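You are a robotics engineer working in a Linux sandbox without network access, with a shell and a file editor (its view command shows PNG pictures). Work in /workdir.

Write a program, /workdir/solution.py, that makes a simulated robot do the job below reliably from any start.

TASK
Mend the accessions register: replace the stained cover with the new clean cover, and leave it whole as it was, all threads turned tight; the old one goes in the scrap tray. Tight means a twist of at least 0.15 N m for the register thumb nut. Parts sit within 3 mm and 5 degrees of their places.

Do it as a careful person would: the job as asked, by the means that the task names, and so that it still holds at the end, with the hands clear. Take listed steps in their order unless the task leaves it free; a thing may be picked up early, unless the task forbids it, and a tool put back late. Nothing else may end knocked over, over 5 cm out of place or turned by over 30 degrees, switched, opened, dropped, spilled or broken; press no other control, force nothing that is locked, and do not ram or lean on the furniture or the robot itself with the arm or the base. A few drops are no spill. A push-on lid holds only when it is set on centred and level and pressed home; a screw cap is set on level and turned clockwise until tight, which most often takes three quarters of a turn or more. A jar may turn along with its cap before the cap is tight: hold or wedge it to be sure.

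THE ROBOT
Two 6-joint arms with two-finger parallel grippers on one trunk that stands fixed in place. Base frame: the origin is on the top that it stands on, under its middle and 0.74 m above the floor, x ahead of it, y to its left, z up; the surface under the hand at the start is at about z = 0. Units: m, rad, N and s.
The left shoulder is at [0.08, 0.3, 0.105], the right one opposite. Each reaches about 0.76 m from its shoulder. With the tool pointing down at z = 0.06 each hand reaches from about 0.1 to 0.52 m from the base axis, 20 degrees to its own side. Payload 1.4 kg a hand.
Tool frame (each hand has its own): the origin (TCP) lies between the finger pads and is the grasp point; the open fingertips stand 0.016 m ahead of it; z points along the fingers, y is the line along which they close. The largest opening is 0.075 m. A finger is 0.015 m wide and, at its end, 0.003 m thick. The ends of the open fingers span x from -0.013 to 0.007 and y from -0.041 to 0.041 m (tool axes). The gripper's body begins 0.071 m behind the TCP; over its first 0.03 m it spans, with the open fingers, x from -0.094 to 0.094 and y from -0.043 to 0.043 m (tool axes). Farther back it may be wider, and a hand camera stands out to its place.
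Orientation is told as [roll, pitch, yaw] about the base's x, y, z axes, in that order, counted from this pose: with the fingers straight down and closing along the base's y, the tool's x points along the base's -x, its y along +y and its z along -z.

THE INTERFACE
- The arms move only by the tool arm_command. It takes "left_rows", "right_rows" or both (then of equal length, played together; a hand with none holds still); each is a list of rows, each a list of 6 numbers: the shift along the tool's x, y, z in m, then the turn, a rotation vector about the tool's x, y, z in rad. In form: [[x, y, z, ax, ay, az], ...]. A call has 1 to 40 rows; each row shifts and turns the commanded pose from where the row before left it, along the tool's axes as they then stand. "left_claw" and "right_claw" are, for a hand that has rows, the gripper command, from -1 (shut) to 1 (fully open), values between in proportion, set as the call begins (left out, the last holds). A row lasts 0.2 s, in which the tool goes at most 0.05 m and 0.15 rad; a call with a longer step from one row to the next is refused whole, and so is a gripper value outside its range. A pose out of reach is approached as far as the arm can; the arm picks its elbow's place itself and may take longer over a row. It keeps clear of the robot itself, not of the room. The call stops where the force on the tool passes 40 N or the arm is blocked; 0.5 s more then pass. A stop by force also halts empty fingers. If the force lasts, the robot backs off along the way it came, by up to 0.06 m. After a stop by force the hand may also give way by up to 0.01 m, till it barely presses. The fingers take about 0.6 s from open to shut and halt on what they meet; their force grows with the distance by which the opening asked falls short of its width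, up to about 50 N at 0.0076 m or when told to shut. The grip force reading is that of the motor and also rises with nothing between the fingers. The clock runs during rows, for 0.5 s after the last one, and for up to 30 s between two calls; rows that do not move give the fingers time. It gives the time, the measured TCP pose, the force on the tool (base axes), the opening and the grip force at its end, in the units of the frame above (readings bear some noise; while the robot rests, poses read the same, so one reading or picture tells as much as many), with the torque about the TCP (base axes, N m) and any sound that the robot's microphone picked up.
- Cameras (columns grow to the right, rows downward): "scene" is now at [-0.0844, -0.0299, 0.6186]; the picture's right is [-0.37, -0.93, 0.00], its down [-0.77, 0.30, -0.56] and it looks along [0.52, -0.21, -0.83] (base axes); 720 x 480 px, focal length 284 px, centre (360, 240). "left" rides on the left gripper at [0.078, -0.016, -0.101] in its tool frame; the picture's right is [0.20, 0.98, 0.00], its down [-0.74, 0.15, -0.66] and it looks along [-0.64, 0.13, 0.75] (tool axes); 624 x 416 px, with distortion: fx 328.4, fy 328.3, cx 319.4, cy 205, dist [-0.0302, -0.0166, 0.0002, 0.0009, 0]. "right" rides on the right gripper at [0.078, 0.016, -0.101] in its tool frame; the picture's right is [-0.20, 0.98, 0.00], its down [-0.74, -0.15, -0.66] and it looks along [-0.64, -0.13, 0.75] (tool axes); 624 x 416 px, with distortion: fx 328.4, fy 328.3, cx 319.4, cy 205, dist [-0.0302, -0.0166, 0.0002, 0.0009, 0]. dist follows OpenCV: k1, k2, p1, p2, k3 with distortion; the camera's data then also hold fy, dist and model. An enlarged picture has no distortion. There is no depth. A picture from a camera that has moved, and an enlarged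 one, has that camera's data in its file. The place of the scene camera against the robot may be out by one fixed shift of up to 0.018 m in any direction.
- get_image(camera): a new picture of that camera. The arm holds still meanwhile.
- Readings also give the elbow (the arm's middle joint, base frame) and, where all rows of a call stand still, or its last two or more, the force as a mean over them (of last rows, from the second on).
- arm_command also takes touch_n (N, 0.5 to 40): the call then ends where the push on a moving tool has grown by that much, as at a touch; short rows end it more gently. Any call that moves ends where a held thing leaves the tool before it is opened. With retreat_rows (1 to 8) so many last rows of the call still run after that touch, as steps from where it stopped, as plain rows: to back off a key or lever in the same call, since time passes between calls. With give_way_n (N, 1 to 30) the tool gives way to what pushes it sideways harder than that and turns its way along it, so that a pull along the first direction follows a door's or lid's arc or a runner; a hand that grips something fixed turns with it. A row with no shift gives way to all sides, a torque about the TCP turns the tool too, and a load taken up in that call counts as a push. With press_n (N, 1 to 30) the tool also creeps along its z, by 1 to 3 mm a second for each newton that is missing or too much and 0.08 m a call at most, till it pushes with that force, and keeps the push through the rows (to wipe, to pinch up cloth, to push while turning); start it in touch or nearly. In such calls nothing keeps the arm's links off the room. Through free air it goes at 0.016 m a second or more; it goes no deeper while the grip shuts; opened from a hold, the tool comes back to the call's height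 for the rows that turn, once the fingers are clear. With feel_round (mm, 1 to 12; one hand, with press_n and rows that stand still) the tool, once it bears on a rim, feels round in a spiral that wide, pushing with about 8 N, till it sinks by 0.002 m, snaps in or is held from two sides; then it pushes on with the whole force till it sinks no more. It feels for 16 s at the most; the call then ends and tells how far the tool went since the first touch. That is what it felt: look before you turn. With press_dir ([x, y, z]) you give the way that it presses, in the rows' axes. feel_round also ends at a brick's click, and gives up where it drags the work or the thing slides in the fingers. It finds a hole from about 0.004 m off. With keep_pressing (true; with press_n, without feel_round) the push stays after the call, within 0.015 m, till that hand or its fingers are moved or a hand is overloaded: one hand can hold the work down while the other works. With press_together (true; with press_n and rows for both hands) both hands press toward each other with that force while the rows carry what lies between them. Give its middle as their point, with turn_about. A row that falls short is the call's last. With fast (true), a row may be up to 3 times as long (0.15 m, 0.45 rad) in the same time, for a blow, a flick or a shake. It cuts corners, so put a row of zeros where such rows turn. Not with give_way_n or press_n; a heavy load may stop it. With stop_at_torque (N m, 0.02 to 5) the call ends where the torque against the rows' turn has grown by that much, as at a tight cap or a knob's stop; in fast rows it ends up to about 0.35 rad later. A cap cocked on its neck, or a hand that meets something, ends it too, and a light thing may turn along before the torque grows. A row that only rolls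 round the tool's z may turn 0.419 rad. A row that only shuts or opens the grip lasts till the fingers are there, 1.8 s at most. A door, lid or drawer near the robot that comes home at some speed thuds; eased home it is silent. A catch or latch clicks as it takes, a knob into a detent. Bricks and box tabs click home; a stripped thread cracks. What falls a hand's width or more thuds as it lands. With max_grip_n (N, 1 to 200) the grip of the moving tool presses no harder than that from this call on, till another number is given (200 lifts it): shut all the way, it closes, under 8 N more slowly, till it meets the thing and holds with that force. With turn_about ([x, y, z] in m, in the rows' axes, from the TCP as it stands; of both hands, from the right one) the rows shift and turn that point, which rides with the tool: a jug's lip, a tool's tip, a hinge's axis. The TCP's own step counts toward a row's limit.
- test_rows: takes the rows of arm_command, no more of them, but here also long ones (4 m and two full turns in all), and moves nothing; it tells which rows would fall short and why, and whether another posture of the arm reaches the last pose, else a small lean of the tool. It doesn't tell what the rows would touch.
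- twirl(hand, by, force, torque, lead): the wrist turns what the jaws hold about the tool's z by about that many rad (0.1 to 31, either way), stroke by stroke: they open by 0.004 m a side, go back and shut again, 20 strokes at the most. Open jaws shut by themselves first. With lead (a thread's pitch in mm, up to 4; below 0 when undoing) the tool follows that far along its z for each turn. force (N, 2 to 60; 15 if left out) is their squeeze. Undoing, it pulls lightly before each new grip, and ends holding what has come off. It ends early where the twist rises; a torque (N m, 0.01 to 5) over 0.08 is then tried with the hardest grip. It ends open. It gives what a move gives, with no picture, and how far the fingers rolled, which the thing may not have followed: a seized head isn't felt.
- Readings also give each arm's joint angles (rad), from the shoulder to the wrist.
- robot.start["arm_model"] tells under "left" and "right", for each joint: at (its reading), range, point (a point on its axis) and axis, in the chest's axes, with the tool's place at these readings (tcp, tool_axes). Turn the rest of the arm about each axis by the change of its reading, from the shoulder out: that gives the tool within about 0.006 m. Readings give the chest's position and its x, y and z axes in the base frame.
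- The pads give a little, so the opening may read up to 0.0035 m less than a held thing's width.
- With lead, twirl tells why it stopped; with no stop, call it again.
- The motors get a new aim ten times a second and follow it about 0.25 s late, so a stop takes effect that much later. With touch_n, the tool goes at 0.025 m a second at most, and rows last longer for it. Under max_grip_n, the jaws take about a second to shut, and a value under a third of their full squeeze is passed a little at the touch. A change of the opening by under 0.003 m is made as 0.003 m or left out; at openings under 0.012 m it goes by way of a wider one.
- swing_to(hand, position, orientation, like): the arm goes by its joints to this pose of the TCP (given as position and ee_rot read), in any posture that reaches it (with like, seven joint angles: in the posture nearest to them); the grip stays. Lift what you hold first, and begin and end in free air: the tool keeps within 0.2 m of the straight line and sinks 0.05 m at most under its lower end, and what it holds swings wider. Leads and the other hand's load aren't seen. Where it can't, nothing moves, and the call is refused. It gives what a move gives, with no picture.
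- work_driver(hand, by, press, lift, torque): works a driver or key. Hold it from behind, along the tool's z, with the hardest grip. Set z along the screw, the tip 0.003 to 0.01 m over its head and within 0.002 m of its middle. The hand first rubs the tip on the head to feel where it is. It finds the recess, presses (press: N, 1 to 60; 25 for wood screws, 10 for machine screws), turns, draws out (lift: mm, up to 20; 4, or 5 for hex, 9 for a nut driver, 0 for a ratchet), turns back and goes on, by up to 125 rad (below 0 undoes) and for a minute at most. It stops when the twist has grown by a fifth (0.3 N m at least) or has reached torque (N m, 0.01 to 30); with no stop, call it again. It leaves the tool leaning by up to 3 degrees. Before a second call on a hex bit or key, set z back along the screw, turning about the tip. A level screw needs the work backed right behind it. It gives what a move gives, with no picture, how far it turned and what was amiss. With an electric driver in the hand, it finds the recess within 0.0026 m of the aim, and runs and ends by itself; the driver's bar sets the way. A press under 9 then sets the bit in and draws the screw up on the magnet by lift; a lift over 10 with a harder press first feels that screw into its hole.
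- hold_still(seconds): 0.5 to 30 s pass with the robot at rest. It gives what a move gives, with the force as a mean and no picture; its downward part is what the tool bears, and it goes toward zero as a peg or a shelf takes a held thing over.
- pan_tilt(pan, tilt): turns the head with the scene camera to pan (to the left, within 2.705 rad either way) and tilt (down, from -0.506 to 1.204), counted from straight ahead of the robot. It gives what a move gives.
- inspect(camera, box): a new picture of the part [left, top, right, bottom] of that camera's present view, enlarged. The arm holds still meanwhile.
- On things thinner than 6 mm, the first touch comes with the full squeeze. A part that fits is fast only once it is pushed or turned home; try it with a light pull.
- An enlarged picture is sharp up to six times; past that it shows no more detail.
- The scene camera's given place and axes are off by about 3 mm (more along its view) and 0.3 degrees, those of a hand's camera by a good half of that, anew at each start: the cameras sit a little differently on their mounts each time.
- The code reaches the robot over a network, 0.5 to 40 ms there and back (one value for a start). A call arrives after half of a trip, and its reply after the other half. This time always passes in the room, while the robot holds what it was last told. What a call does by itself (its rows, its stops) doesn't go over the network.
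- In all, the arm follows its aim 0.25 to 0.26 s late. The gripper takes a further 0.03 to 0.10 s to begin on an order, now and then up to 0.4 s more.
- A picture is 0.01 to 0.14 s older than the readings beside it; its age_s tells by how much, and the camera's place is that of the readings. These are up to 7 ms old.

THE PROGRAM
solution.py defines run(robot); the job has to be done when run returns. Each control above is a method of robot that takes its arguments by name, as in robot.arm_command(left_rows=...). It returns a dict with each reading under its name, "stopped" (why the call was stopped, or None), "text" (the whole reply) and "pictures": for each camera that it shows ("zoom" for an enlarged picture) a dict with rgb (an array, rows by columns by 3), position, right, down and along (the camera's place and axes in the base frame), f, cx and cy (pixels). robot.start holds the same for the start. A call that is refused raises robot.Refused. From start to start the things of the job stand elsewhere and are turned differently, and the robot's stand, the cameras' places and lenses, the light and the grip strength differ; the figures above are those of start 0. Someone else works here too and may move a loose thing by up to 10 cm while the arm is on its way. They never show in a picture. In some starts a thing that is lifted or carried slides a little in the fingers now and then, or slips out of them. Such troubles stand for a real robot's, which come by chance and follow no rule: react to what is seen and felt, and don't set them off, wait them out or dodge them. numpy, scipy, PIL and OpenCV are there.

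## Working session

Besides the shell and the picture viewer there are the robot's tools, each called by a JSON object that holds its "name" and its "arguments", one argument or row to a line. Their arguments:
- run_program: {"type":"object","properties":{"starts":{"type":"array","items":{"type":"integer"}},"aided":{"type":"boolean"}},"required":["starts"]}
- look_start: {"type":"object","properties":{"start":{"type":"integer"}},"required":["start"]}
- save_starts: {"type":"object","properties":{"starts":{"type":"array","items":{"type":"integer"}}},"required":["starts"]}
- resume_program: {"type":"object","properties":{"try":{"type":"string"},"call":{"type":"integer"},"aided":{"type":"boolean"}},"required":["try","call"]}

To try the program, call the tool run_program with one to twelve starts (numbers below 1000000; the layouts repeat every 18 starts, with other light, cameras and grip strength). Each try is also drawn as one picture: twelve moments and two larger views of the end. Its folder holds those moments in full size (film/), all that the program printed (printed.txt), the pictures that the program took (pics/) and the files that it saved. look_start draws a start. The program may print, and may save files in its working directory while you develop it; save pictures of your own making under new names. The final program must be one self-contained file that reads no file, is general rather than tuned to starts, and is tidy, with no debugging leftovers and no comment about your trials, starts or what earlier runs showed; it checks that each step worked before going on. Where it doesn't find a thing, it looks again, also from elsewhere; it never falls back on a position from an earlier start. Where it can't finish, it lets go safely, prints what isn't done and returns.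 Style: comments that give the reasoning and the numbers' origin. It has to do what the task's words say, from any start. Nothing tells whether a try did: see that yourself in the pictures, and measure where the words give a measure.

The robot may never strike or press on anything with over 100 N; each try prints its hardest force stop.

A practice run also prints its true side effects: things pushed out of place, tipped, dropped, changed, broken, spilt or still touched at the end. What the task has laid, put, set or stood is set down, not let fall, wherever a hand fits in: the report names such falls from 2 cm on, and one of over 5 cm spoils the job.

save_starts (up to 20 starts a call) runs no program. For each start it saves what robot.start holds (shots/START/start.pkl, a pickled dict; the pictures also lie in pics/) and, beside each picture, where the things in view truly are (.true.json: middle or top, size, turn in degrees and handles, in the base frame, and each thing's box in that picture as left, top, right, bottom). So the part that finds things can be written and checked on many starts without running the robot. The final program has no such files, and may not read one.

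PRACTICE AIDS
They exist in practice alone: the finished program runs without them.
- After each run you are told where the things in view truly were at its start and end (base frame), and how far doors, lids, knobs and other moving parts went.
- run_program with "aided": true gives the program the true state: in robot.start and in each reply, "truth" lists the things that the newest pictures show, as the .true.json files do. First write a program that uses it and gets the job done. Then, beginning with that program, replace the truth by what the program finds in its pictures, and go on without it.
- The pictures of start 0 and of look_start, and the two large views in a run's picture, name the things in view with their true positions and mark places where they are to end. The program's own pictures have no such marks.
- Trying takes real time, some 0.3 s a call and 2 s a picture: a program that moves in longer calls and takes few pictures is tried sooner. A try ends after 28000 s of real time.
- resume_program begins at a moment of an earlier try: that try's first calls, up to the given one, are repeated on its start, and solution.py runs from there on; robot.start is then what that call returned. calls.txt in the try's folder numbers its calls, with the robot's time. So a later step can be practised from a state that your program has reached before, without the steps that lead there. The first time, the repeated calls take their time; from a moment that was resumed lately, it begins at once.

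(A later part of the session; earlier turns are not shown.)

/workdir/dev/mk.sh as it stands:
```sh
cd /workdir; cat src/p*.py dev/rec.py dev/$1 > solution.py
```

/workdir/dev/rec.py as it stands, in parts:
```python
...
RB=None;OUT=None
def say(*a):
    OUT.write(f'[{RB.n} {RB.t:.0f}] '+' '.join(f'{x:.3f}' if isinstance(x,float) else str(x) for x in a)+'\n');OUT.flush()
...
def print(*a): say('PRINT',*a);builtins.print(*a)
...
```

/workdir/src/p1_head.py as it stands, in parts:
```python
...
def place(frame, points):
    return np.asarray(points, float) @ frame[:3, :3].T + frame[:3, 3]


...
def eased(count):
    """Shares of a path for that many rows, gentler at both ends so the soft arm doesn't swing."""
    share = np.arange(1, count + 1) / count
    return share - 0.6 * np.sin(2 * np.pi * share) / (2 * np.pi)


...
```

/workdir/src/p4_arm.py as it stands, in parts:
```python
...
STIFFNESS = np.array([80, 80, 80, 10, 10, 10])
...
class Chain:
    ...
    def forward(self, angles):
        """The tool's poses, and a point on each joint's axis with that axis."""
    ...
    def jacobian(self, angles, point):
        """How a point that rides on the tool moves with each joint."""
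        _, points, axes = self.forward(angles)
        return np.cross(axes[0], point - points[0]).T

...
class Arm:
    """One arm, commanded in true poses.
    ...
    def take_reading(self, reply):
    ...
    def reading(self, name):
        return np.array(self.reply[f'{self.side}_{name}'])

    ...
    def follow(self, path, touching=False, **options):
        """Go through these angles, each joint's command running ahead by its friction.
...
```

View /workdir/tmp/m.png

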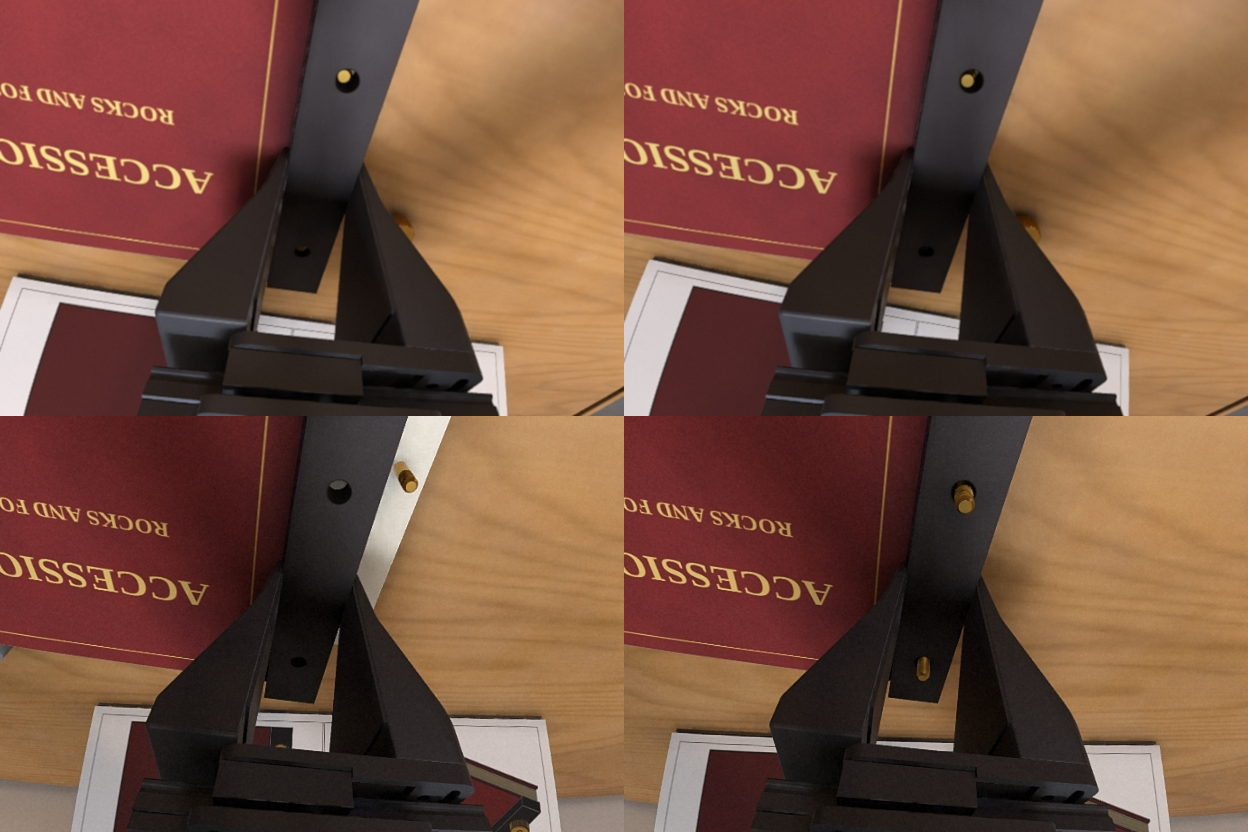

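```bash
cd /workdir && python3 - <<'E'
import cv2,numpy as np,pickle
for run,ns in (('015_start20',(233,236,240,242,243,246,249,250)),('015_start31',(204,205,214,215,225,226,228,229))):
  L=pickle.load(open(f'/workdir/runs/{run}/log.pkl','rb'))['log']
  for e in L:
    r=e['r']
    if e['n'] in ns: print(e['n'],r['left_position'],r['left_ee_rot'],r.get('left_mean force'),r['left_moment'],r['left_joint angles'])
E
ls runs/015_start20/film; python3 - <<'E'
import cv2,numpy as np,glob
ims=[cv2.resize(cv2.imread(f),(720,480)) for f in sorted(glob.glob('/workdir/runs/015_start20/film/*'))[-3:-1]]
cv2.imwrite('/workdir/tmp/m.png',np.hstack(ims))
E
```

```text
233 [0.3455, 0.0689, 0.0779] [-0.049, -0.005, 0.133] [-4.83, 3.8, -2.99] [-0.02, -0.05, 0.04] [0.586, 0.468, 0.0, 1.433, 1.206, 1.538, 0.721]
236 [0.3379, 0.0954, 0.07] [-0.04, 0.005, 0.131] [4.4, -3.24, -0.05] [0.07, 0.07, 0.06] [0.538, 0.405, 0.0, 1.557, 1.161, 1.536, 0.668]
240 [0.3373, 0.0971, 0.0569] [-0.016, 0.049, 0.137] [-3.65, 1.79, -1.02] [0.11, -0.1, -0.05] [0.532, 0.454, 0.0, 1.548, 1.168, 1.529, 0.668]
242 [0.3376, 0.0972, 0.0565] [-0.068, -0.003, 0.138] [4.78, -2.43, 4.65] [0.16, 0.22, 0.0] [0.527, 0.386, 0.0, 1.639, 1.072, 1.518, 0.667]
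243 [0.3363, 0.0959, 0.0545] [-0.063, -0.005, 0.133] [2.61, 0.23, 10.96] [0.09, 0.34, -0.01] [0.534, 0.387, 0.0, 1.642, 1.068, 1.524, 0.667]
246 [0.3368, 0.0979, 0.0735] [-0.051, 0.0, 0.133] [0.25, 0.55, -3.57] [-0.01, -0.02, 0.03] [0.532, 0.382, 0.0, 1.573, 1.155, 1.532, 0.665]
249 [0.2609, 0.2564, 0.0268] [-0.002, 0.059, 2.021] [-0.25, 1.45, 1.02] [-0.02, 0.09, -0.06] [-0.026, -0.305, 0.0, 2.492, 0.929, 1.517, 1.997]
250 [0.2634, 0.2563, 0.0243] [-0.012, 0.059, 2.023] [0.17, 0.15, 6.03] [0.23, 0.33, -0.03] [-0.021, -0.3, 0.0, 2.501, 0.904, 1.522, 2.002]
204 [0.4492, 0.1816, 0.0736] [-0.026, -0.004, -0.955] [-5.66, 1.27, -2.43] [-0.02, -0.06, 0.04] [0.347, 0.716, 0.0, 1.056, 1.382, 1.546, -0.607]
205 [0.4488, 0.1821, 0.0658] [-0.042, 0.019, -0.955] [-6.63, 1.78, 2.05] [-0.17, -0.19, 0.08] [0.347, 0.745, 0.0, 1.042, 1.395, 1.548, -0.607]
214 [0.4483, 0.1808, 0.0701] [-0.023, 0.005, -0.956] [-3.98, 1.58, -1.88] [0.03, 0.01, -0.04] [0.353, 0.719, 0.0, 1.066, 1.374, 1.555, -0.604]
215 [0.4491, 0.1799, 0.0653] [-0.024, 0.012, -0.956] [-2.57, 1.19, 3.66] [-0.14, -0.12, -0.04] [0.354, 0.731, 0.0, 1.066, 1.367, 1.559, -0.602]
225 [0.4505, 0.1828, 0.0731] [-0.024, -0.003, -0.96] [-5.93, 1.5, -2.67] [0.07, -0.11, 0.03] [0.346, 0.717, 0.0, 1.056, 1.381, 1.55, -0.614]
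226 [0.4482, 0.1838, 0.0573] [-0.05, 0.031, -0.958] [-4.5, 1.31, -1.62] [0.09, -0.07, 0.02] [0.344, 0.759, 0.0, 1.054, 1.382, 1.548, -0.614]
228 [0.4476, 0.1837, 0.0457] [-0.023, 0.005, -0.96] [6.19, -2.17, -0.24] [0.0, 0.02, -0.08] [0.347, 0.712, 0.0, 1.175, 1.271, 1.555, -0.613]
229 [0.4472, 0.1841, 0.0429] [-0.026, -0.004, -0.957] [6.45, -1.72, 3.66] [-0.09, 0.19, -0.01] [0.344, 0.705, 0.0, 1.196, 1.251, 1.548, -0.613]
00_0s.png
01_17s.png
02_45s.png
03_88s.png
04_115s.png
05_150s.png
06_182s.png
07_229s.png
08_294s.png
09_368s.png
10_447s.png
11_515s.png
```

View /workdir/tmp/m.png

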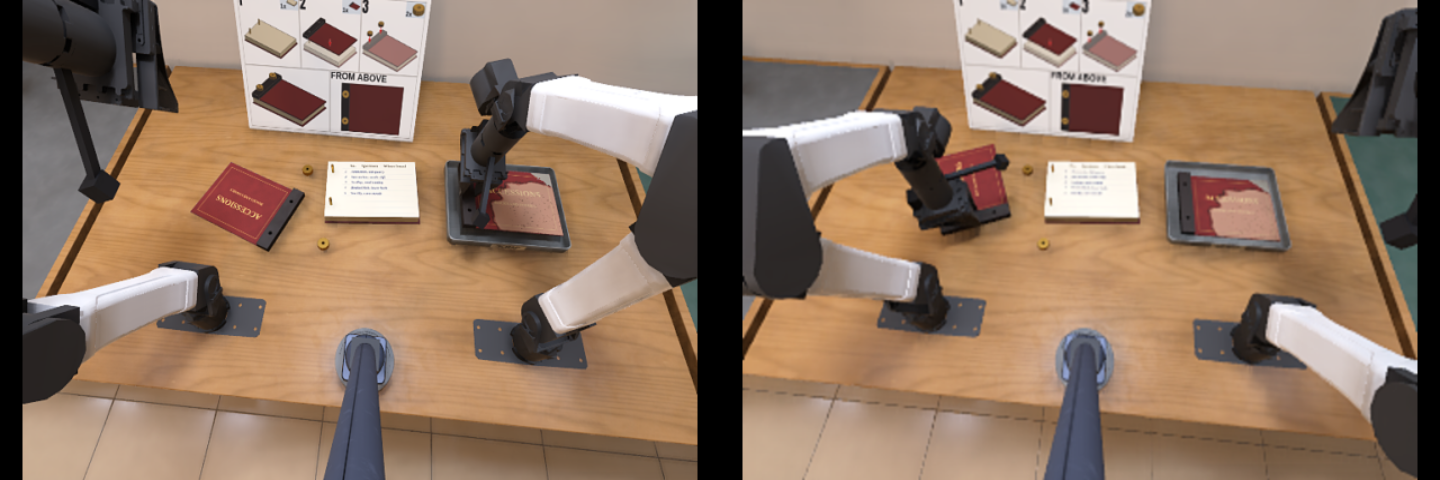

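```bash
cd /workdir && for r in 015_start20 015_start31 014_start20 014_start31; do echo $r; grep -A5 "take .* stained" runs/$r/trace.txt | cut -c1-170; done; cat src/p3_scene.py | sed -n '95,163p'
```

```text
015_start20
[156 357] > take right stained cover 0.028 50
[158 358] fit register_edges OK 132 0.650 [-0.7  1.2  0.9] [ 0.3 -0.   0.2]
[159 362]   mv r 10   tcp [332.8 110.9  79.1] miss [1.7 0.8 0.3] [ -3 -17  32 -31  -5  -3] w 27.200 F [-5.3 -7.2 -3.3] Mz 0.000
[160 362] fit cover_edges OK 186 0.710 [-0.5 -0.2  1.2] [-0.5 -0.  -0. ]
[160 362] > carry right 
[161 368]   mv r 25   tcp [ 331.6 -187.2   56.1] miss [ 0.4  2.3 -6.2] [ -5   2  25 -37 -20   3] w 27.000 F [ 3.8  2.3 -0.3] Mz -0.030
015_start31
[168 396] > take left stained cover 0.028 50
[170 398] fit register_edges OK 97 0.790 [0.3 0.8 0. ] [ 0.2  0.2 -0.1]
[171 402]   mv l 10   tcp [452.2 174.4  71.9] miss [-0.1  0.2 -5.9] [ -1   7  12 -12  -1  -1] w 27.500 F [-4.5  0.2 -2.9] Mz 0.030
[172 402] fit cover_edges OK 129 0.830 [ 0.1 -0.3 -0.6] [-0.1 -0.1 -0.1]
[172 402] > carry left 
[173 406]   mv l 15   tcp [247.7 -34.   55.6] miss [ 0.1  1.8 -4.7] [ 1  9  6 -3  8 -3] w 27.500 F [ 4.3 -4.6  0.5] Mz -0.050
014_start20
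[144 348] > take right stained cover 0.028 50
[146 349] fit register_edges OK 136 0.660 [-1.8  0.7  1.8] [-0.2  0.  -0.1]
[147 352]   mv r 10   tcp [330.8 111.2  77.1] miss [ 1.6  2.4 -1.8] [-2  7 -5 -9 -6 -1] w 27.200 F [-5.4 -6.5 -3.5] Mz -0.020
[148 352] fit cover_edges OK 181 0.720 [ 0.1  0.  -0. ] [-0.1  0.   0. ]
[148 352] > carry right 
[149 359]   mv r 25   tcp [ 331.2 -186.2   56.2] miss [-1.2  3.5 -5.7] [ -1   2  22 -29 -23   5] w 27.200 F [ 3.2  2.5 -0.4] Mz -0.060
014_start31

        return self.match([(page, self.white, ~self.white), (surround, ~self.white, 3 * self.white)], np.pi)

    def find_nuts(self, least):
        """The middles of patches with that share of brass. A nut has 0.5 to 0.9; print and posts are thinner."""
        share = cv2.GaussianBlur((self.seen & self.brass).astype(np.float32), (0, 0), 0.5 * NUT_RADIUS / CELL)
        centres = cv2.connectedComponentsWithStats((share > least).astype(np.uint8))[3][1:]
        return GRID[0, 0] + CELL * centres[:, ::-1]

    def find_tray(self):
        def rim(points):
            return abs(outside(points, *TRAY_HALF) + 0.012) < 0.012

        def surround(points):
            return abs(outside(points, *TRAY_HALF) - 0.012) < 0.012

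        metal = self.grey | self.black | self.white
        return self.match([(rim, metal, self.wood), (surround, self.wood, metal)], np.pi)


class Thing:
    """A part of the job: where it is believed to be, and how surely."""

    def __init__(self, name, edges, half_size):
        self.name, self.edges, self.half_size = name, edges, half_size
        self.pose = self.doubt = self.witness = None

    def lies(self, frame, shift, tilt=0.0):
        """Note a pose that is good to that shift. With no doubt of its tilt, its height is known too."""
        self.pose, self.witness = frame, None
        self.doubt = np.array([shift, shift, 0.1 * tilt, tilt, tilt, 6 * shift])

    def corners(self, margin):
        """Points whose hull holds a cover or a nut, in its own frame."""
        length, width = np.add(self.half_size, margin)
        if length == width:
            return np.vstack([ring(z * UP, width) for z in (0, NUT_HEIGHT)])
        return np.vstack([box_corners((-length, length), (-width, width), (0, BOARD)),
                          box_corners((-length, BAR_X + BAR_HALF), (-width, width), (BAR_TOP,))])

    def distance(self, points):
        """How far points, seen from above, lie outside its outline."""
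        return outside((points[..., :2] - self.pose[:2, 3]) @ self.pose[:2, :2], *self.half_size)


class Room:
    """Where the table is, and where something tall stands on it: the leaflet, by its white paper."""

    LEAN = 0.35          # the leaflet leans back by 0.5 m per m; only part of that is counted on

    def __init__(self):
        self.table = np.zeros(GRID.shape[:2], bool)
        self.tall = np.zeros(GRID.shape[:2], np.uint8)
        self.distance = np.ones(GRID.shape[:2])

    def add(self, overhead, low_things):
        low = np.any([thing.distance(GRID) < 0.01 for thing in low_things], axis=0)
        self.table |= binary_fill_holes(binary_closing(overhead.seen & overhead.wood | low, iterations=3))
        paper = binary_closing(overhead.seen & overhead.white & ~low, iterations=2)
        for outline in cv2.findContours(paper.astype(np.uint8), cv2.RETR_EXTERNAL, cv2.CHAIN_APPROX_SIMPLE)[0]:
            if cv2.contourArea(outline) * CELL ** 2 > 0.01:
                cv2.fillConvexPoly(self.tall, cv2.convexHull(outline), 1)
        if self.tall.any():
            self.distance = CELL * (distance_transform_edt(1 - self.tall) - distance_transform_edt(self.tall))

    def clearance(self, points):
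        return self.distance[cells(points)] + self.LEAN * points[..., 2]
```

```bash
cd /workdir && cat > solution.py <<'E'
import numpy as np, cv2
def run(robot):
    def tell(r,l):
        print(l,r.get('left_position'),r.get('left_ee_rot'),r.get('left_mean force'),r.get('left_moment'),r.get('stopped'))
        for t in r.get('truth',[]):
            if t['name'] and 'centre' in t and ('cover' in t['name'] or 'register' == t['name'][-8:]): print('   ',t['name'],t['centre'],t.get('foot_top_z'),t['yaw'],t['tilt'])
    def pic(cam,box,name):
        r=robot.inspect(camera=cam,box=box);cv2.imwrite(name,r['pictures']['zoom']['rgb'][...,::-1]);return r
    r=robot.get_image(camera='scene');cv2.imwrite('s0.png',r['pictures']['scene']['rgb'][...,::-1]);tell(r,'stuck')
    pic('scene',[200,110,440,270],'s1.png')
    robot.get_image(camera='left')
    pic('left',[295,45,400,115],'h1.png');pic('left',[250,217,355,287],'h2.png')
    for k in range(2):
        r=robot.arm_command(left_rows=[[0,0,.002,0,0,0]]*3+[[0]*6]*3);tell(r,'push')
    r=robot.get_image(camera='left');tell(r,'pic')
    pic('left',[295,45,400,115],'h3.png')
    r=robot.arm_command(left_rows=[[0,0,-.004,0,0,0]]*5+[[0]*6]*3);tell(r,'ease')
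    r=robot.arm_command(left_rows=[[0]*6]*3,left_claw=-0.1);tell(r,'open')
    r=robot.get_image(camera='left');tell(r,'pic');cv2.imwrite('h4.png',r['pictures']['left']['rgb'][...,::-1])
E
```

```text
(no output)
```

{"name": "resume_program", "arguments": {
  "try": "015_start20",
  "call": 243,
  "aided": true
}}

```text
start 20: the program ran to its end; ended at 505 s after 12 calls; force stops 0; side effects: register cover is still touched; picture: runs/016_start20/film.png
truly, at the start (base frame, m): accessions register middle [0.347, 0.01, 0.023], turned -85.0 degrees; clean cover middle [0.299, 0.289, 0.007], turned 69.0 degrees; register thumb nut middle [0.297, 0.097, 0.042], turned -85.0 degrees; register thumb nut middle [0.38, 0.105, 0.042], turned -85.0 degrees; stained cover middle [0.347, 0.01, 0.029], turned -85.0 degrees; scrap tray top [0.34, -0.28, 0.004], turned -90.0 degrees; scrap tray middle [0.34, -0.28, 0.012], turned -90.0 degrees; register leaflet middle [0.604, 0.128, 0.133], turned -91.0 degrees
truly, at the end (base frame, m): accessions register middle [0.349, 0.011, 0.023], turned -86.0 degrees; clean cover middle [0.348, 0.011, 0.035], turned -85.0 degrees; register thumb nut middle [0.215, 0.104, 0.007], turned 23.0 degrees; register thumb nut middle [0.395, 0.168, 0.007], turned 51.0 degrees; stained cover middle [0.34, -0.291, 0.011], turned -90.0 degrees; scrap tray top [0.34, -0.28, 0.004], turned -90.0 degrees; register leaflet middle [0.604, 0.128, 0.133], turned -91.0 degrees; scrap tray middle [0.34, -0.28, 0.012], turned -90.0 degrees
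stuck None None None None None
    accessions register [0.349, 0.011, 0.023] [0.0, 0.045] -86.0 0
    clean cover [0.348, 0.011, 0.043] [0.034, 0.052] -85.0 1
    stained cover [0.34, -0.291, 0.011] [0.004, 0.018] -90.0 0
push [0.3364, 0.0959, 0.0538] [-0.065, -0.005, 0.133] [2.49, 0.2, 14.0] [0.21, -0.04, -0.02] None
    accessions register [0.349, 0.011, 0.023] [0.0, 0.045] -86.0 0
    clean cover [0.348, 0.011, 0.042] [0.034, 0.051] -85.0 1
    stained cover [0.34, -0.291, 0.011] [0.004, 0.018] -90.0 0
push [0.3363, 0.0959, 0.0535] [-0.065, -0.005, 0.133] [4.13, -0.23, 18.89] [0.22, 0.28, -0.01] None
    accessions register [0.349, 0.011, 0.023] [0.0, 0.045] -86.0 0
    clean cover [0.348, 0.011, 0.042] [0.034, 0.051] -85.0 1
    stained cover [0.34, -0.291, 0.011] [0.004, 0.018] -90.0 0
pic None None None None None
    accessions register [0.349, 0.011, 0.023] [0.0, 0.045] -86.0 0
    clean cover [0.348, 0.011, 0.042] [0.034, 0.051] -85.0 1
    stained cover [0.34, -0.291, 0.011] [0.004, 0.018] -90.0 0
ease [0.3361, 0.0959, 0.0544] [-0.065, -0.005, 0.133] [-0.99, 1.16, 9.21] [0.07, -0.1, -0.03] None
    accessions register [0.349, 0.011, 0.023] [0.0, 0.045] -86.0 0
    clean cover [0.348, 0.011, 0.042] [0.034, 0.051] -85.0 1
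    stained cover [0.34, -0.291, 0.011] [0.004, 0.018] -90.0 0
open [0.3365, 0.095, 0.0529] [-0.066, -0.002, 0.132] [-0.86, 0.93, 3.91] [-0.1, 0.07, -0.01] None
    accessions register [0.349, 0.011, 0.023] [0.0, 0.045] -86.0 0
    clean cover [0.348, 0.011, 0.035] [0.022, 0.049] -85.0 4
    stained cover [0.34, -0.291, 0.011] [0.004, 0.018] -90.0 0
pic None None None None None
    accessions register [0.349, 0.011, 0.023] [0.0, 0.045] -86.0 0
    clean cover [0.348, 0.011, 0.035] [0.022, 0.049] -85.0 4
    stained cover [0.34, -0.291, 0.011] [0.004, 0.018] -90.0 0
```

```bash
cd /workdir/runs/016_start20 && python3 - <<'E'
import cv2,numpy as np
ims=[cv2.resize(cv2.imread(f+'.png'),(600,400)) for f in ('s0','s1','h1','h2','h3','h4')]
cv2.imwrite('/workdir/tmp/m.png',np.vstack([np.hstack(ims[:3]),np.hstack(ims[3:])]))
E
```

```text
(no output)
```

View /workdir/tmp/m.png

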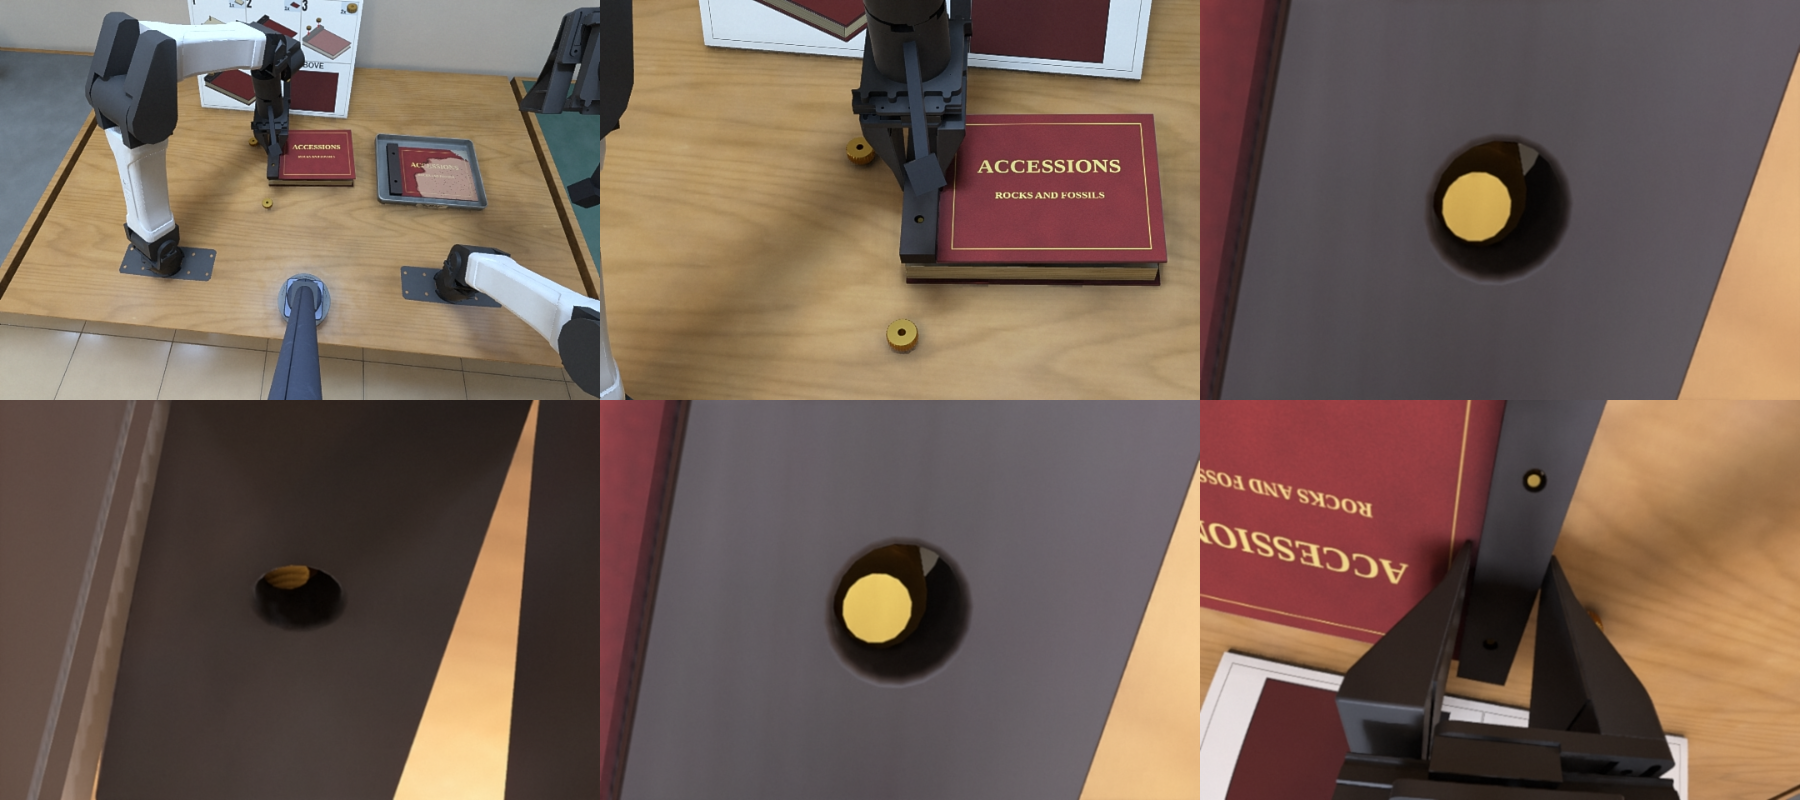

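```bash
cd /workdir && cat > solution.py <<'E'
import numpy as np, cv2
def run(robot):
    def tell(r,l):
        print(l,r.get('left_position'),r.get('left_ee_rot'),r.get('left_mean force'),r.get('left_moment'),r.get('stopped'))
    robot.get_image(camera='left')
    Z=[[0]*6]*2
    for k,t in enumerate((.03,-.06,.06,-.03,.06,-.12,.12,-.06)):
        r=robot.arm_command(left_rows=[[0,0,0,0,0,t/3]]*3+Z);tell(r,'twist %.2f'%t)
        r=robot.inspect(camera='left',box=[295,45,400,115]);cv2.imwrite(f'h{k}.png',r['pictures']['zoom']['rgb'][...,::-1])
E
```

```text
(no output)
```

{"name": "resume_program", "arguments": {
  "try": "015_start20",
  "call": 243
}}

```text
start 20: the program ran to its end; ended at 511 s after 17 calls; force stops 0; side effects: register cover is still touched; picture: runs/017_start20/film.png
truly, at the start (base frame, m): accessions register middle [0.347, 0.01, 0.023], turned -85.0 degrees; clean cover middle [0.299, 0.289, 0.007], turned 69.0 degrees; register thumb nut middle [0.297, 0.097, 0.042], turned -85.0 degrees; register thumb nut middle [0.38, 0.105, 0.042], turned -85.0 degrees; stained cover middle [0.347, 0.01, 0.029], turned -85.0 degrees; scrap tray top [0.34, -0.28, 0.004], turned -90.0 degrees; scrap tray middle [0.34, -0.28, 0.012], turned -90.0 degrees; register leaflet middle [0.604, 0.128, 0.133], turned -91.0 degrees
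truly, at the end (base frame, m): accessions register middle [0.349, 0.011, 0.023], turned -86.0 degrees; clean cover middle [0.348, 0.011, 0.043], turned -86.0 degrees; register thumb nut middle [0.215, 0.104, 0.007], turned 23.0 degrees; register thumb nut middle [0.395, 0.168, 0.007], turned 51.0 degrees; stained cover middle [0.34, -0.291, 0.011], turned -90.0 degrees; scrap tray top [0.34, -0.28, 0.004], turned -90.0 degrees; register leaflet middle [0.604, 0.128, 0.133], turned -91.0 degrees; scrap tray middle [0.34, -0.28, 0.012], turned -90.0 degrees
twist 0.03 [0.3363, 0.096, 0.0543] [-0.063, -0.005, 0.129] [2.35, -0.29, 10.45] [0.14, 0.42, 0.07] None
twist -0.06 [0.3364, 0.0961, 0.0543] [-0.063, -0.005, 0.134] [2.92, 0.17, 11.05] [0.15, 0.33, -0.28] None
twist 0.06 [0.3363, 0.096, 0.0543] [-0.063, -0.005, 0.131] [2.15, -0.19, 10.26] [0.11, 0.4, 0.04] None
twist -0.03 [0.3363, 0.0961, 0.0542] [-0.063, -0.005, 0.133] [0.12, 0.69, 9.22] [0.08, 0.29, -0.03] None
twist 0.06 [0.3363, 0.0955, 0.0542] [-0.072, -0.005, 0.106] [1.45, -0.37, 9.52] [0.14, 0.3, 0.14] None
twist -0.12 [0.3368, 0.0966, 0.0542] [-0.067, -0.005, 0.143] [3.99, -0.83, 13.03] [0.21, 0.01, -0.44] None
twist 0.12 [0.3363, 0.0961, 0.0542] [-0.064, -0.007, 0.129] [-0.03, 0.06, 11.65] [0.17, 0.0, 0.28] None
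twist -0.06 [0.3364, 0.0961, 0.0542] [-0.066, -0.007, 0.131] [-0.26, 0.56, 11.72] [0.12, -0.04, -0.06] None
```

```bash
cd /workdir/runs/017_start20 && python3 - <<'E'
import cv2,numpy as np
ims=[cv2.resize(cv2.imread(f'h{k}.png'),(600,400))[80:330,170:430] for k in range(8)]
cv2.imwrite('/workdir/tmp/m.png',np.vstack([np.hstack(ims[:4]),np.hstack(ims[4:])]))
E
cd /workdir; cat > solution.py <<'E'
import numpy as np, cv2
def run(robot):
    n=[0]
    def tell(r,l):
        print(l,r.get('left_position'),r.get('left_ee_rot'),r.get('left_mean force'),r.get('left_moment'),r.get('stopped'))
        r=robot.inspect(camera='left',box=[295,45,400,115]);cv2.imwrite(f'h{n[0]}.png',r['pictures']['zoom']['rgb'][...,::-1]);n[0]+=1
    robot.get_image(camera='left')
    Z=[[0]*6]*2
    def mv(*v,k=4): tell(robot.arm_command(left_rows=[(np.array(v)/k).tolist()]*k+Z),str(v))
    mv(0,0,-.018,0,0,0)
    mv(0,-.004,0,0,0,0)
    mv(0,-.004,0,0,0,0)
    mv(0,-.004,0,0,0,0)
    mv(0,0,.006,0,0,0)
    mv(0,0,.006,0,0,0)
    mv(0,0.008,0,0,0,0)
    mv(0,0,.006,0,0,0)
E
```

```text
(no output)
```

View /workdir/tmp/m.png

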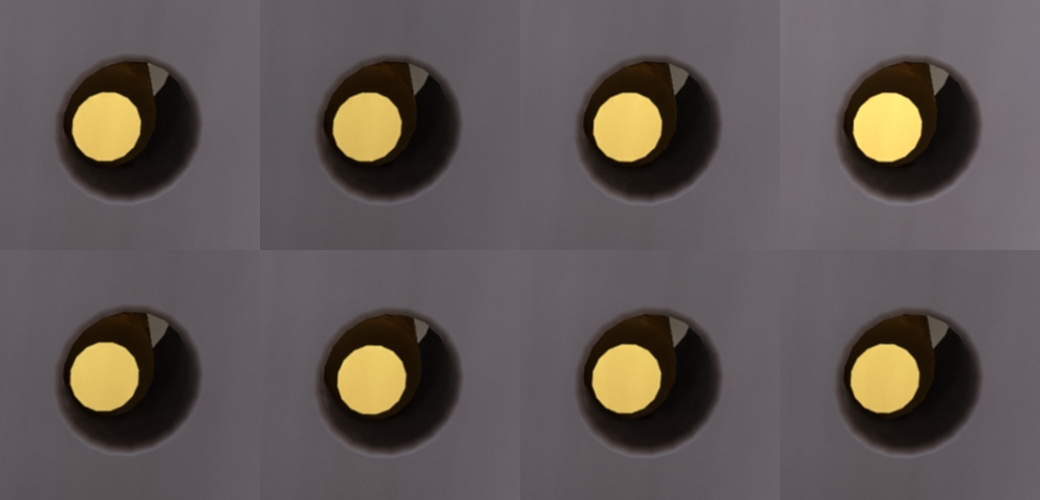

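{"name": "resume_program", "arguments": {
  "try": "015_start20",
  "call": 243
}}

```text
start 20: the program ran to its end; ended at 512 s after 17 calls; force stops 0; side effects: register cover is still touched; picture: runs/018_start20/film.png
truly, at the start (base frame, m): accessions register middle [0.347, 0.01, 0.023], turned -85.0 degrees; clean cover middle [0.299, 0.289, 0.007], turned 69.0 degrees; register thumb nut middle [0.297, 0.097, 0.042], turned -85.0 degrees; register thumb nut middle [0.38, 0.105, 0.042], turned -85.0 degrees; stained cover middle [0.347, 0.01, 0.029], turned -85.0 degrees; scrap tray top [0.34, -0.28, 0.004], turned -90.0 degrees; scrap tray middle [0.34, -0.28, 0.012], turned -90.0 degrees; register leaflet middle [0.604, 0.128, 0.133], turned -91.0 degrees
truly, at the end (base frame, m): accessions register middle [0.349, 0.011, 0.023], turned -86.0 degrees; clean cover middle [0.348, 0.011, 0.039], turned -86.0 degrees; register thumb nut middle [0.215, 0.104, 0.007], turned 23.0 degrees; register thumb nut middle [0.395, 0.168, 0.007], turned 51.0 degrees; stained cover middle [0.34, -0.291, 0.011], turned -90.0 degrees; scrap tray top [0.34, -0.28, 0.004], turned -90.0 degrees; register leaflet middle [0.604, 0.128, 0.133], turned -91.0 degrees; scrap tray middle [0.34, -0.28, 0.012], turned -90.0 degrees
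(0, 0, -0.018, 0, 0, 0) [0.3356, 0.0967, 0.0554] [-0.061, -0.002, 0.133] [-3.06, 2.43, 0.76] [0.03, 0.0, -0.03] None
(0, -0.004, 0, 0, 0, 0) [0.3355, 0.0961, 0.055] [-0.054, 0.002, 0.133] [-3.33, 3.11, 0.11] [0.01, 0.08, -0.06] None
(0, -0.004, 0, 0, 0, 0) [0.3356, 0.0951, 0.055] [-0.042, 0.002, 0.129] [-3.34, 3.84, 0.49] [0.0, 0.05, -0.07] None
(0, -0.004, 0, 0, 0, 0) [0.3357, 0.0946, 0.0548] [-0.031, 0.003, 0.131] [-3.92, 4.5, 0.63] [0.01, 0.0, -0.05] None
(0, 0, 0.006, 0, 0, 0) [0.3361, 0.0942, 0.0545] [-0.033, 0.002, 0.131] [-2.37, 3.48, 3.18] [0.04, 0.03, -0.08] None
(0, 0, 0.006, 0, 0, 0) [0.3361, 0.0941, 0.0542] [-0.033, 0.002, 0.131] [-1.08, 2.77, 5.79] [0.09, 0.08, -0.04] None
(0, 0.008, 0, 0, 0, 0) [0.3364, 0.0946, 0.0546] [-0.033, 0.002, 0.131] [3.5, -1.81, 9.54] [0.19, 0.0, -0.04] None
(0, 0, 0.006, 0, 0, 0) [0.3364, 0.0946, 0.0542] [-0.035, 0.002, 0.131] [4.17, -0.95, 13.38] [0.19, 0.2, -0.01] None
```

```bash
cd /workdir/runs/018_start20 && python3 - <<'E'
import cv2,numpy as np
ims=[cv2.resize(cv2.imread(f'h{k}.png'),(600,400))[80:330,170:430] for k in range(8)]
cv2.imwrite('/workdir/tmp/m.png',np.vstack([np.hstack(ims[:4]),np.hstack(ims[4:])]))
E
cd /workdir; cat > solution.py <<'E'
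import numpy as np, cv2
def run(robot):
    n=[0]
    def tell(r,l):
        print(l,r.get('left_position'),r.get('left_ee_rot'),r.get('left_mean force'),r.get('left_moment'),r.get('stopped'))
        r=robot.inspect(camera='left',box=[295,45,400,115]);cv2.imwrite(f'h{n[0]}.png',r['pictures']['zoom']['rgb'][...,::-1]);n[0]+=1
    robot.get_image(camera='left')
    Z=[[0]*6]*2
    def mv(*v,k=4): tell(robot.arm_command(left_rows=[(np.array(v)/k).tolist()]*k+Z),str(v))
    mv(0,0,-.018,0,0,0)
    mv(0,-.004,-.006,0,0,0)
    mv(0,0,-.006,0,0,0)
    mv(0,0,-.004,0,0,0)
    mv(0,0,.008,0,0,0)
    mv(0,0,.006,0,0,0)
    mv(0,0,.006,0,0,0)
    mv(0,0,.006,0,0,0)
E
```

```text
(no output)
```

View /workdir/tmp/m.png

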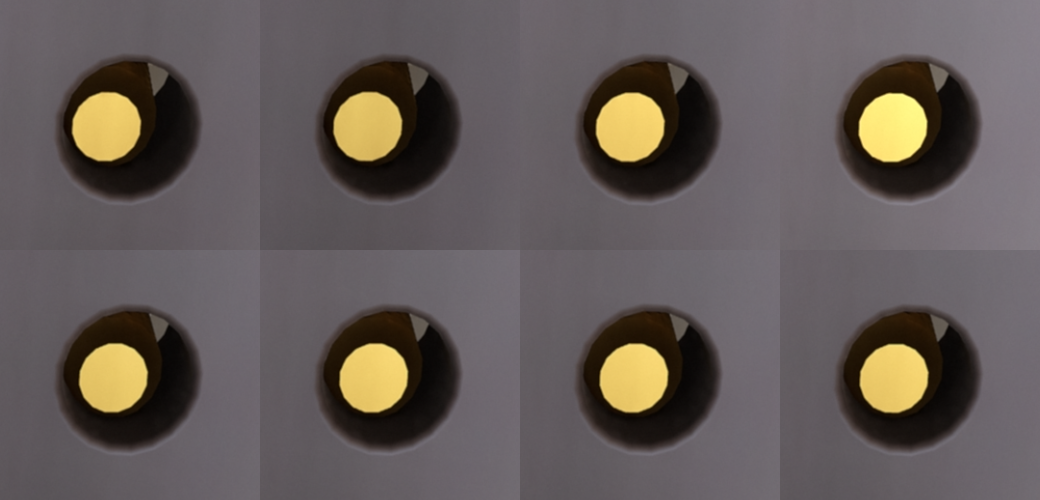

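{"name": "resume_program", "arguments": {
  "try": "015_start20",
  "call": 243
}}

```text
start 20: the program ran to its end; ended at 512 s after 17 calls; force stops 0; side effects: register cover is still touched; picture: runs/019_start20/film.png
truly, at the start (base frame, m): accessions register middle [0.347, 0.01, 0.023], turned -85.0 degrees; clean cover middle [0.299, 0.289, 0.007], turned 69.0 degrees; register thumb nut middle [0.297, 0.097, 0.042], turned -85.0 degrees; register thumb nut middle [0.38, 0.105, 0.042], turned -85.0 degrees; stained cover middle [0.347, 0.01, 0.029], turned -85.0 degrees; scrap tray top [0.34, -0.28, 0.004], turned -90.0 degrees; scrap tray middle [0.34, -0.28, 0.012], turned -90.0 degrees; register leaflet middle [0.604, 0.128, 0.133], turned -91.0 degrees
truly, at the end (base frame, m): accessions register middle [0.349, 0.011, 0.023], turned -86.0 degrees; clean cover middle [0.349, 0.012, 0.04], turned -86.0 degrees; register thumb nut middle [0.215, 0.104, 0.007], turned 23.0 degrees; register thumb nut middle [0.395, 0.168, 0.007], turned 51.0 degrees; stained cover middle [0.34, -0.291, 0.011], turned -90.0 degrees; scrap tray top [0.34, -0.28, 0.004], turned -90.0 degrees; register leaflet middle [0.604, 0.128, 0.133], turned -91.0 degrees; scrap tray middle [0.34, -0.28, 0.012], turned -90.0 degrees
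(0, 0, -0.018, 0, 0, 0) [0.3356, 0.0967, 0.0554] [-0.061, -0.002, 0.133] [-3.08, 2.45, 0.72] [0.03, 0.0, -0.03] None
(0, -0.004, -0.006, 0, 0, 0) [0.3353, 0.0964, 0.0555] [-0.049, 0.003, 0.131] [-3.71, 2.78, -2.54] [-0.01, -0.01, -0.07] None
(0, 0, -0.006, 0, 0, 0) [0.3353, 0.0966, 0.0597] [-0.046, 0.005, 0.131] [-3.48, 2.88, -2.44] [-0.01, -0.03, -0.06] None
(0, 0, -0.004, 0, 0, 0) [0.3354, 0.0967, 0.0627] [-0.042, 0.007, 0.131] [-3.62, 2.35, -2.83] [-0.01, 0.0, -0.03] None
(0, 0, 0.008, 0, 0, 0) [0.3361, 0.096, 0.0622] [-0.046, 0.004, 0.131] [-1.85, 1.16, -0.67] [0.01, 0.02, -0.02] None
(0, 0, 0.006, 0, 0, 0) [0.3368, 0.0959, 0.0609] [-0.044, 0.002, 0.131] [-0.07, 0.39, 0.79] [0.04, 0.07, -0.02] None
(0, 0, 0.006, 0, 0, 0) [0.337, 0.0957, 0.0548] [-0.044, 0.002, 0.131] [0.44, 0.17, 0.74] [0.06, 0.1, -0.04] None
(0, 0, 0.006, 0, 0, 0) [0.337, 0.0956, 0.0545] [-0.044, 0.002, 0.131] [0.57, 0.74, 5.87] [0.06, 0.03, -0.02] None
```

```bash
cd /workdir; python3 - <<'E'
import pickle
D=pickle.load(open('runs/015_start20/log.pkl','rb'))
pickle.dump({k:v for k,v in D['start'].items() if k!='pictures'},open('tmp/start20.pkl','wb'))
E
cat > dev/e12.py <<'E'
def go():
    first=RB.start;RB.start=pickle.load(open('/workdir/tmp/start20.pkl','rb'));a=Arm(RB,'left');a.take_reading(first)
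    def wrench_aim():
        _,p,ax=a.chain.forward(a.angles);J=a.chain.jacobian(a.angles,a.read_pose[:3,3])
        return a.angles-(J.T@(a.reading('mean force')+[0,0,2.5])+ax[0]@a.reading('moment'))/STIFFNESS
    a.aim=wrench_aim();RB.get_image(camera='left');n=[0]
    hole=np.array([.0423-.002,0,.011])
    p0=place(a.read_pose,hole)
    def tell(l):
        im=RB.inspect(camera='left',box=[295,45,400,115])['pictures']['zoom']['rgb'];im=cv2.resize(im,(600,400));cv2.imwrite(f'h{n[0]:02d}.png',im[80:330,170:430,::-1]);n[0]+=1
        m=(im[...,0]>190)&(im[...,2]<150);m[:,400:]=0;m[:,:200]=0;c=np.argwhere(m).mean(0)[::-1] if m.any() else np.zeros(2)
        d=(place(a.read_pose,hole)-p0)@a.read_pose[:3,:3]*1e3
        say(l,'hole moved',d.round(1),'rot',a.reading('ee_rot'),'tip mm',((c-[299,208])/20).round(2),m.sum(),'F',a.reading('mean force'))
    def go_(**k):
        q=a.angles.copy()
        for j,v in k.items(): q[int(j[1])]+=v
        a.follow(a.angles+eased(3)[:,None]*(q-a.angles),touching=True);tell(str(k))
    tell('start')
    go_(j1=-.008)
    for v in (.02,-.02,-.02,.02,.01): go_(j4=v)
    for v in (.02,-.02,-.02,.02): go_(j3=v)
    for v in (.04,-.04,-.04,.04): go_(j5=v)
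E
bash dev/mk.sh e12.py
```

```text
(no output)
```

{"name": "resume_program", "arguments": {
  "try": "015_start20",
  "call": 243
}}

```text
start 20: the program ran to its end; ended at 523 s after 30 calls; force stops 0; side effects: register cover is still touched; picture: runs/020_start20/film.png
truly, at the start (base frame, m): accessions register middle [0.347, 0.01, 0.023], turned -85.0 degrees; clean cover middle [0.299, 0.289, 0.007], turned 69.0 degrees; register thumb nut middle [0.297, 0.097, 0.042], turned -85.0 degrees; register thumb nut middle [0.38, 0.105, 0.042], turned -85.0 degrees; stained cover middle [0.347, 0.01, 0.029], turned -85.0 degrees; scrap tray top [0.34, -0.28, 0.004], turned -90.0 degrees; scrap tray middle [0.34, -0.28, 0.012], turned -90.0 degrees; register leaflet middle [0.604, 0.128, 0.133], turned -91.0 degrees
truly, at the end (base frame, m): accessions register middle [0.349, 0.011, 0.023], turned -86.0 degrees; clean cover middle [0.351, 0.011, 0.037], turned -85.0 degrees; register thumb nut middle [0.215, 0.104, 0.007], turned 23.0 degrees; register thumb nut middle [0.395, 0.168, 0.007], turned 51.0 degrees; stained cover middle [0.34, -0.291, 0.011], turned -90.0 degrees; scrap tray top [0.34, -0.28, 0.004], turned -90.0 degrees; register leaflet middle [0.604, 0.128, 0.133], turned -91.0 degrees; scrap tray middle [0.34, -0.28, 0.012], turned -90.0 degrees
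```

```bash
cd /workdir/runs/020_start20 && grep -v " mv " trace.txt | cut -c1-200; python3 - <<'E'
import cv2,numpy as np,glob
ims=[cv2.imread(f) for f in sorted(glob.glob('h*.png'))];ims+=[ims[0]*0]*(-len(ims)%5)
cv2.imwrite('/workdir/tmp/m.png',np.vstack([np.hstack(ims[k:k+5]) for k in range(0,len(ims),5)]))
E
```

```text
[2 498] start hole moved [0. 0. 0.] rot [-0.063 -0.005  0.133] tip mm [-1.14 -0.1 ] 3542 F [ 2.56 -0.18 11.23]
[4 500] {'j1': -0.008} hole moved [-1.1 -0.1  1.8] rot [-0.078 -0.026  0.134] tip mm [-0.9   0.75] 3728 F [ 2.85 -1.32 -0.22]
[6 502] {'j4': 0.02} hole moved [-1.3 -0.1  3.5] rot [-0.08  -0.028  0.135] tip mm [-0.72  1.02] 3775 F [ 4.22 -2.34 -0.31]
[8 504] {'j4': -0.02} hole moved [ 0.1 -1.9  2.8] rot [-0.091 -0.019  0.133] tip mm [0.09 1.89] 3810 F [ 4.22 -0.88 -0.03]
[10 505] {'j4': -0.02} hole moved [ 0.  -1.8  2.8] rot [-0.091 -0.019  0.134] tip mm [0.12 1.87] 3876 F [ 3.78 -0.91 -0.8 ]
[12 507] {'j4': 0.02} hole moved [-0.4 -1.2  3.4] rot [-0.087 -0.021  0.133] tip mm [0.1  1.99] 3856 F [ 3.03 -1.79 -0.81]
[14 509] {'j4': 0.01} hole moved [-0.4 -1.3  3.4] rot [-0.089 -0.021  0.133] tip mm [0.14 1.96] 3948 F [ 3.84 -1.83 -0.36]
[16 511] {'j3': 0.02} hole moved [-0.7 -1.3  3.7] rot [-0.089 -0.023  0.134] tip mm [0.16 1.92] 3871 F [ 3.82 -1.74 -0.54]
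[18 512] {'j3': -0.02} hole moved [-1.9 -2.   4.4] rot [-0.089 -0.03   0.134] tip mm [0.5  1.07] 4122 F [ 2.12 -0.6   0.25]
[20 514] {'j3': -0.02} hole moved [-1.9 -1.9  5.3] rot [-0.091 -0.031  0.134] tip mm [0.65 1.32] 4496 F [ 1.68 -0.15  0.04]
[22 516] {'j3': 0.02} hole moved [-1.6 -1.5  5.4] rot [-0.091 -0.03   0.133] tip mm [0.68 1.49] 4545 F [ 4.14 -2.28 -0.15]
[24 518] {'j5': 0.04} hole moved [-1.4 -2.   5.6] rot [-0.085 -0.03   0.15 ] tip mm [0.63 1.67] 4092 F [ 3.33 -0.89 -0.85]
[26 519] {'j5': -0.04} hole moved [-1.6 -0.4  5.9] rot [-0.086 -0.031  0.127] tip mm [-0.59  1.43] 4104 F [ 2.75 -2.12 -1.2 ]
[28 521] {'j5': -0.04} hole moved [-1.7 -0.2  5.8] rot [-0.091 -0.031  0.113] tip mm [-0.56  1.32] 4353 F [ 3.25 -2.11 -1.19]
[30 523] {'j5': 0.04} hole moved [-1.6 -2.   5.6] rot [-0.086 -0.03   0.15 ] tip mm [0.64 1.6 ] 3762 F [ 3.   -0.48 -0.66]
```

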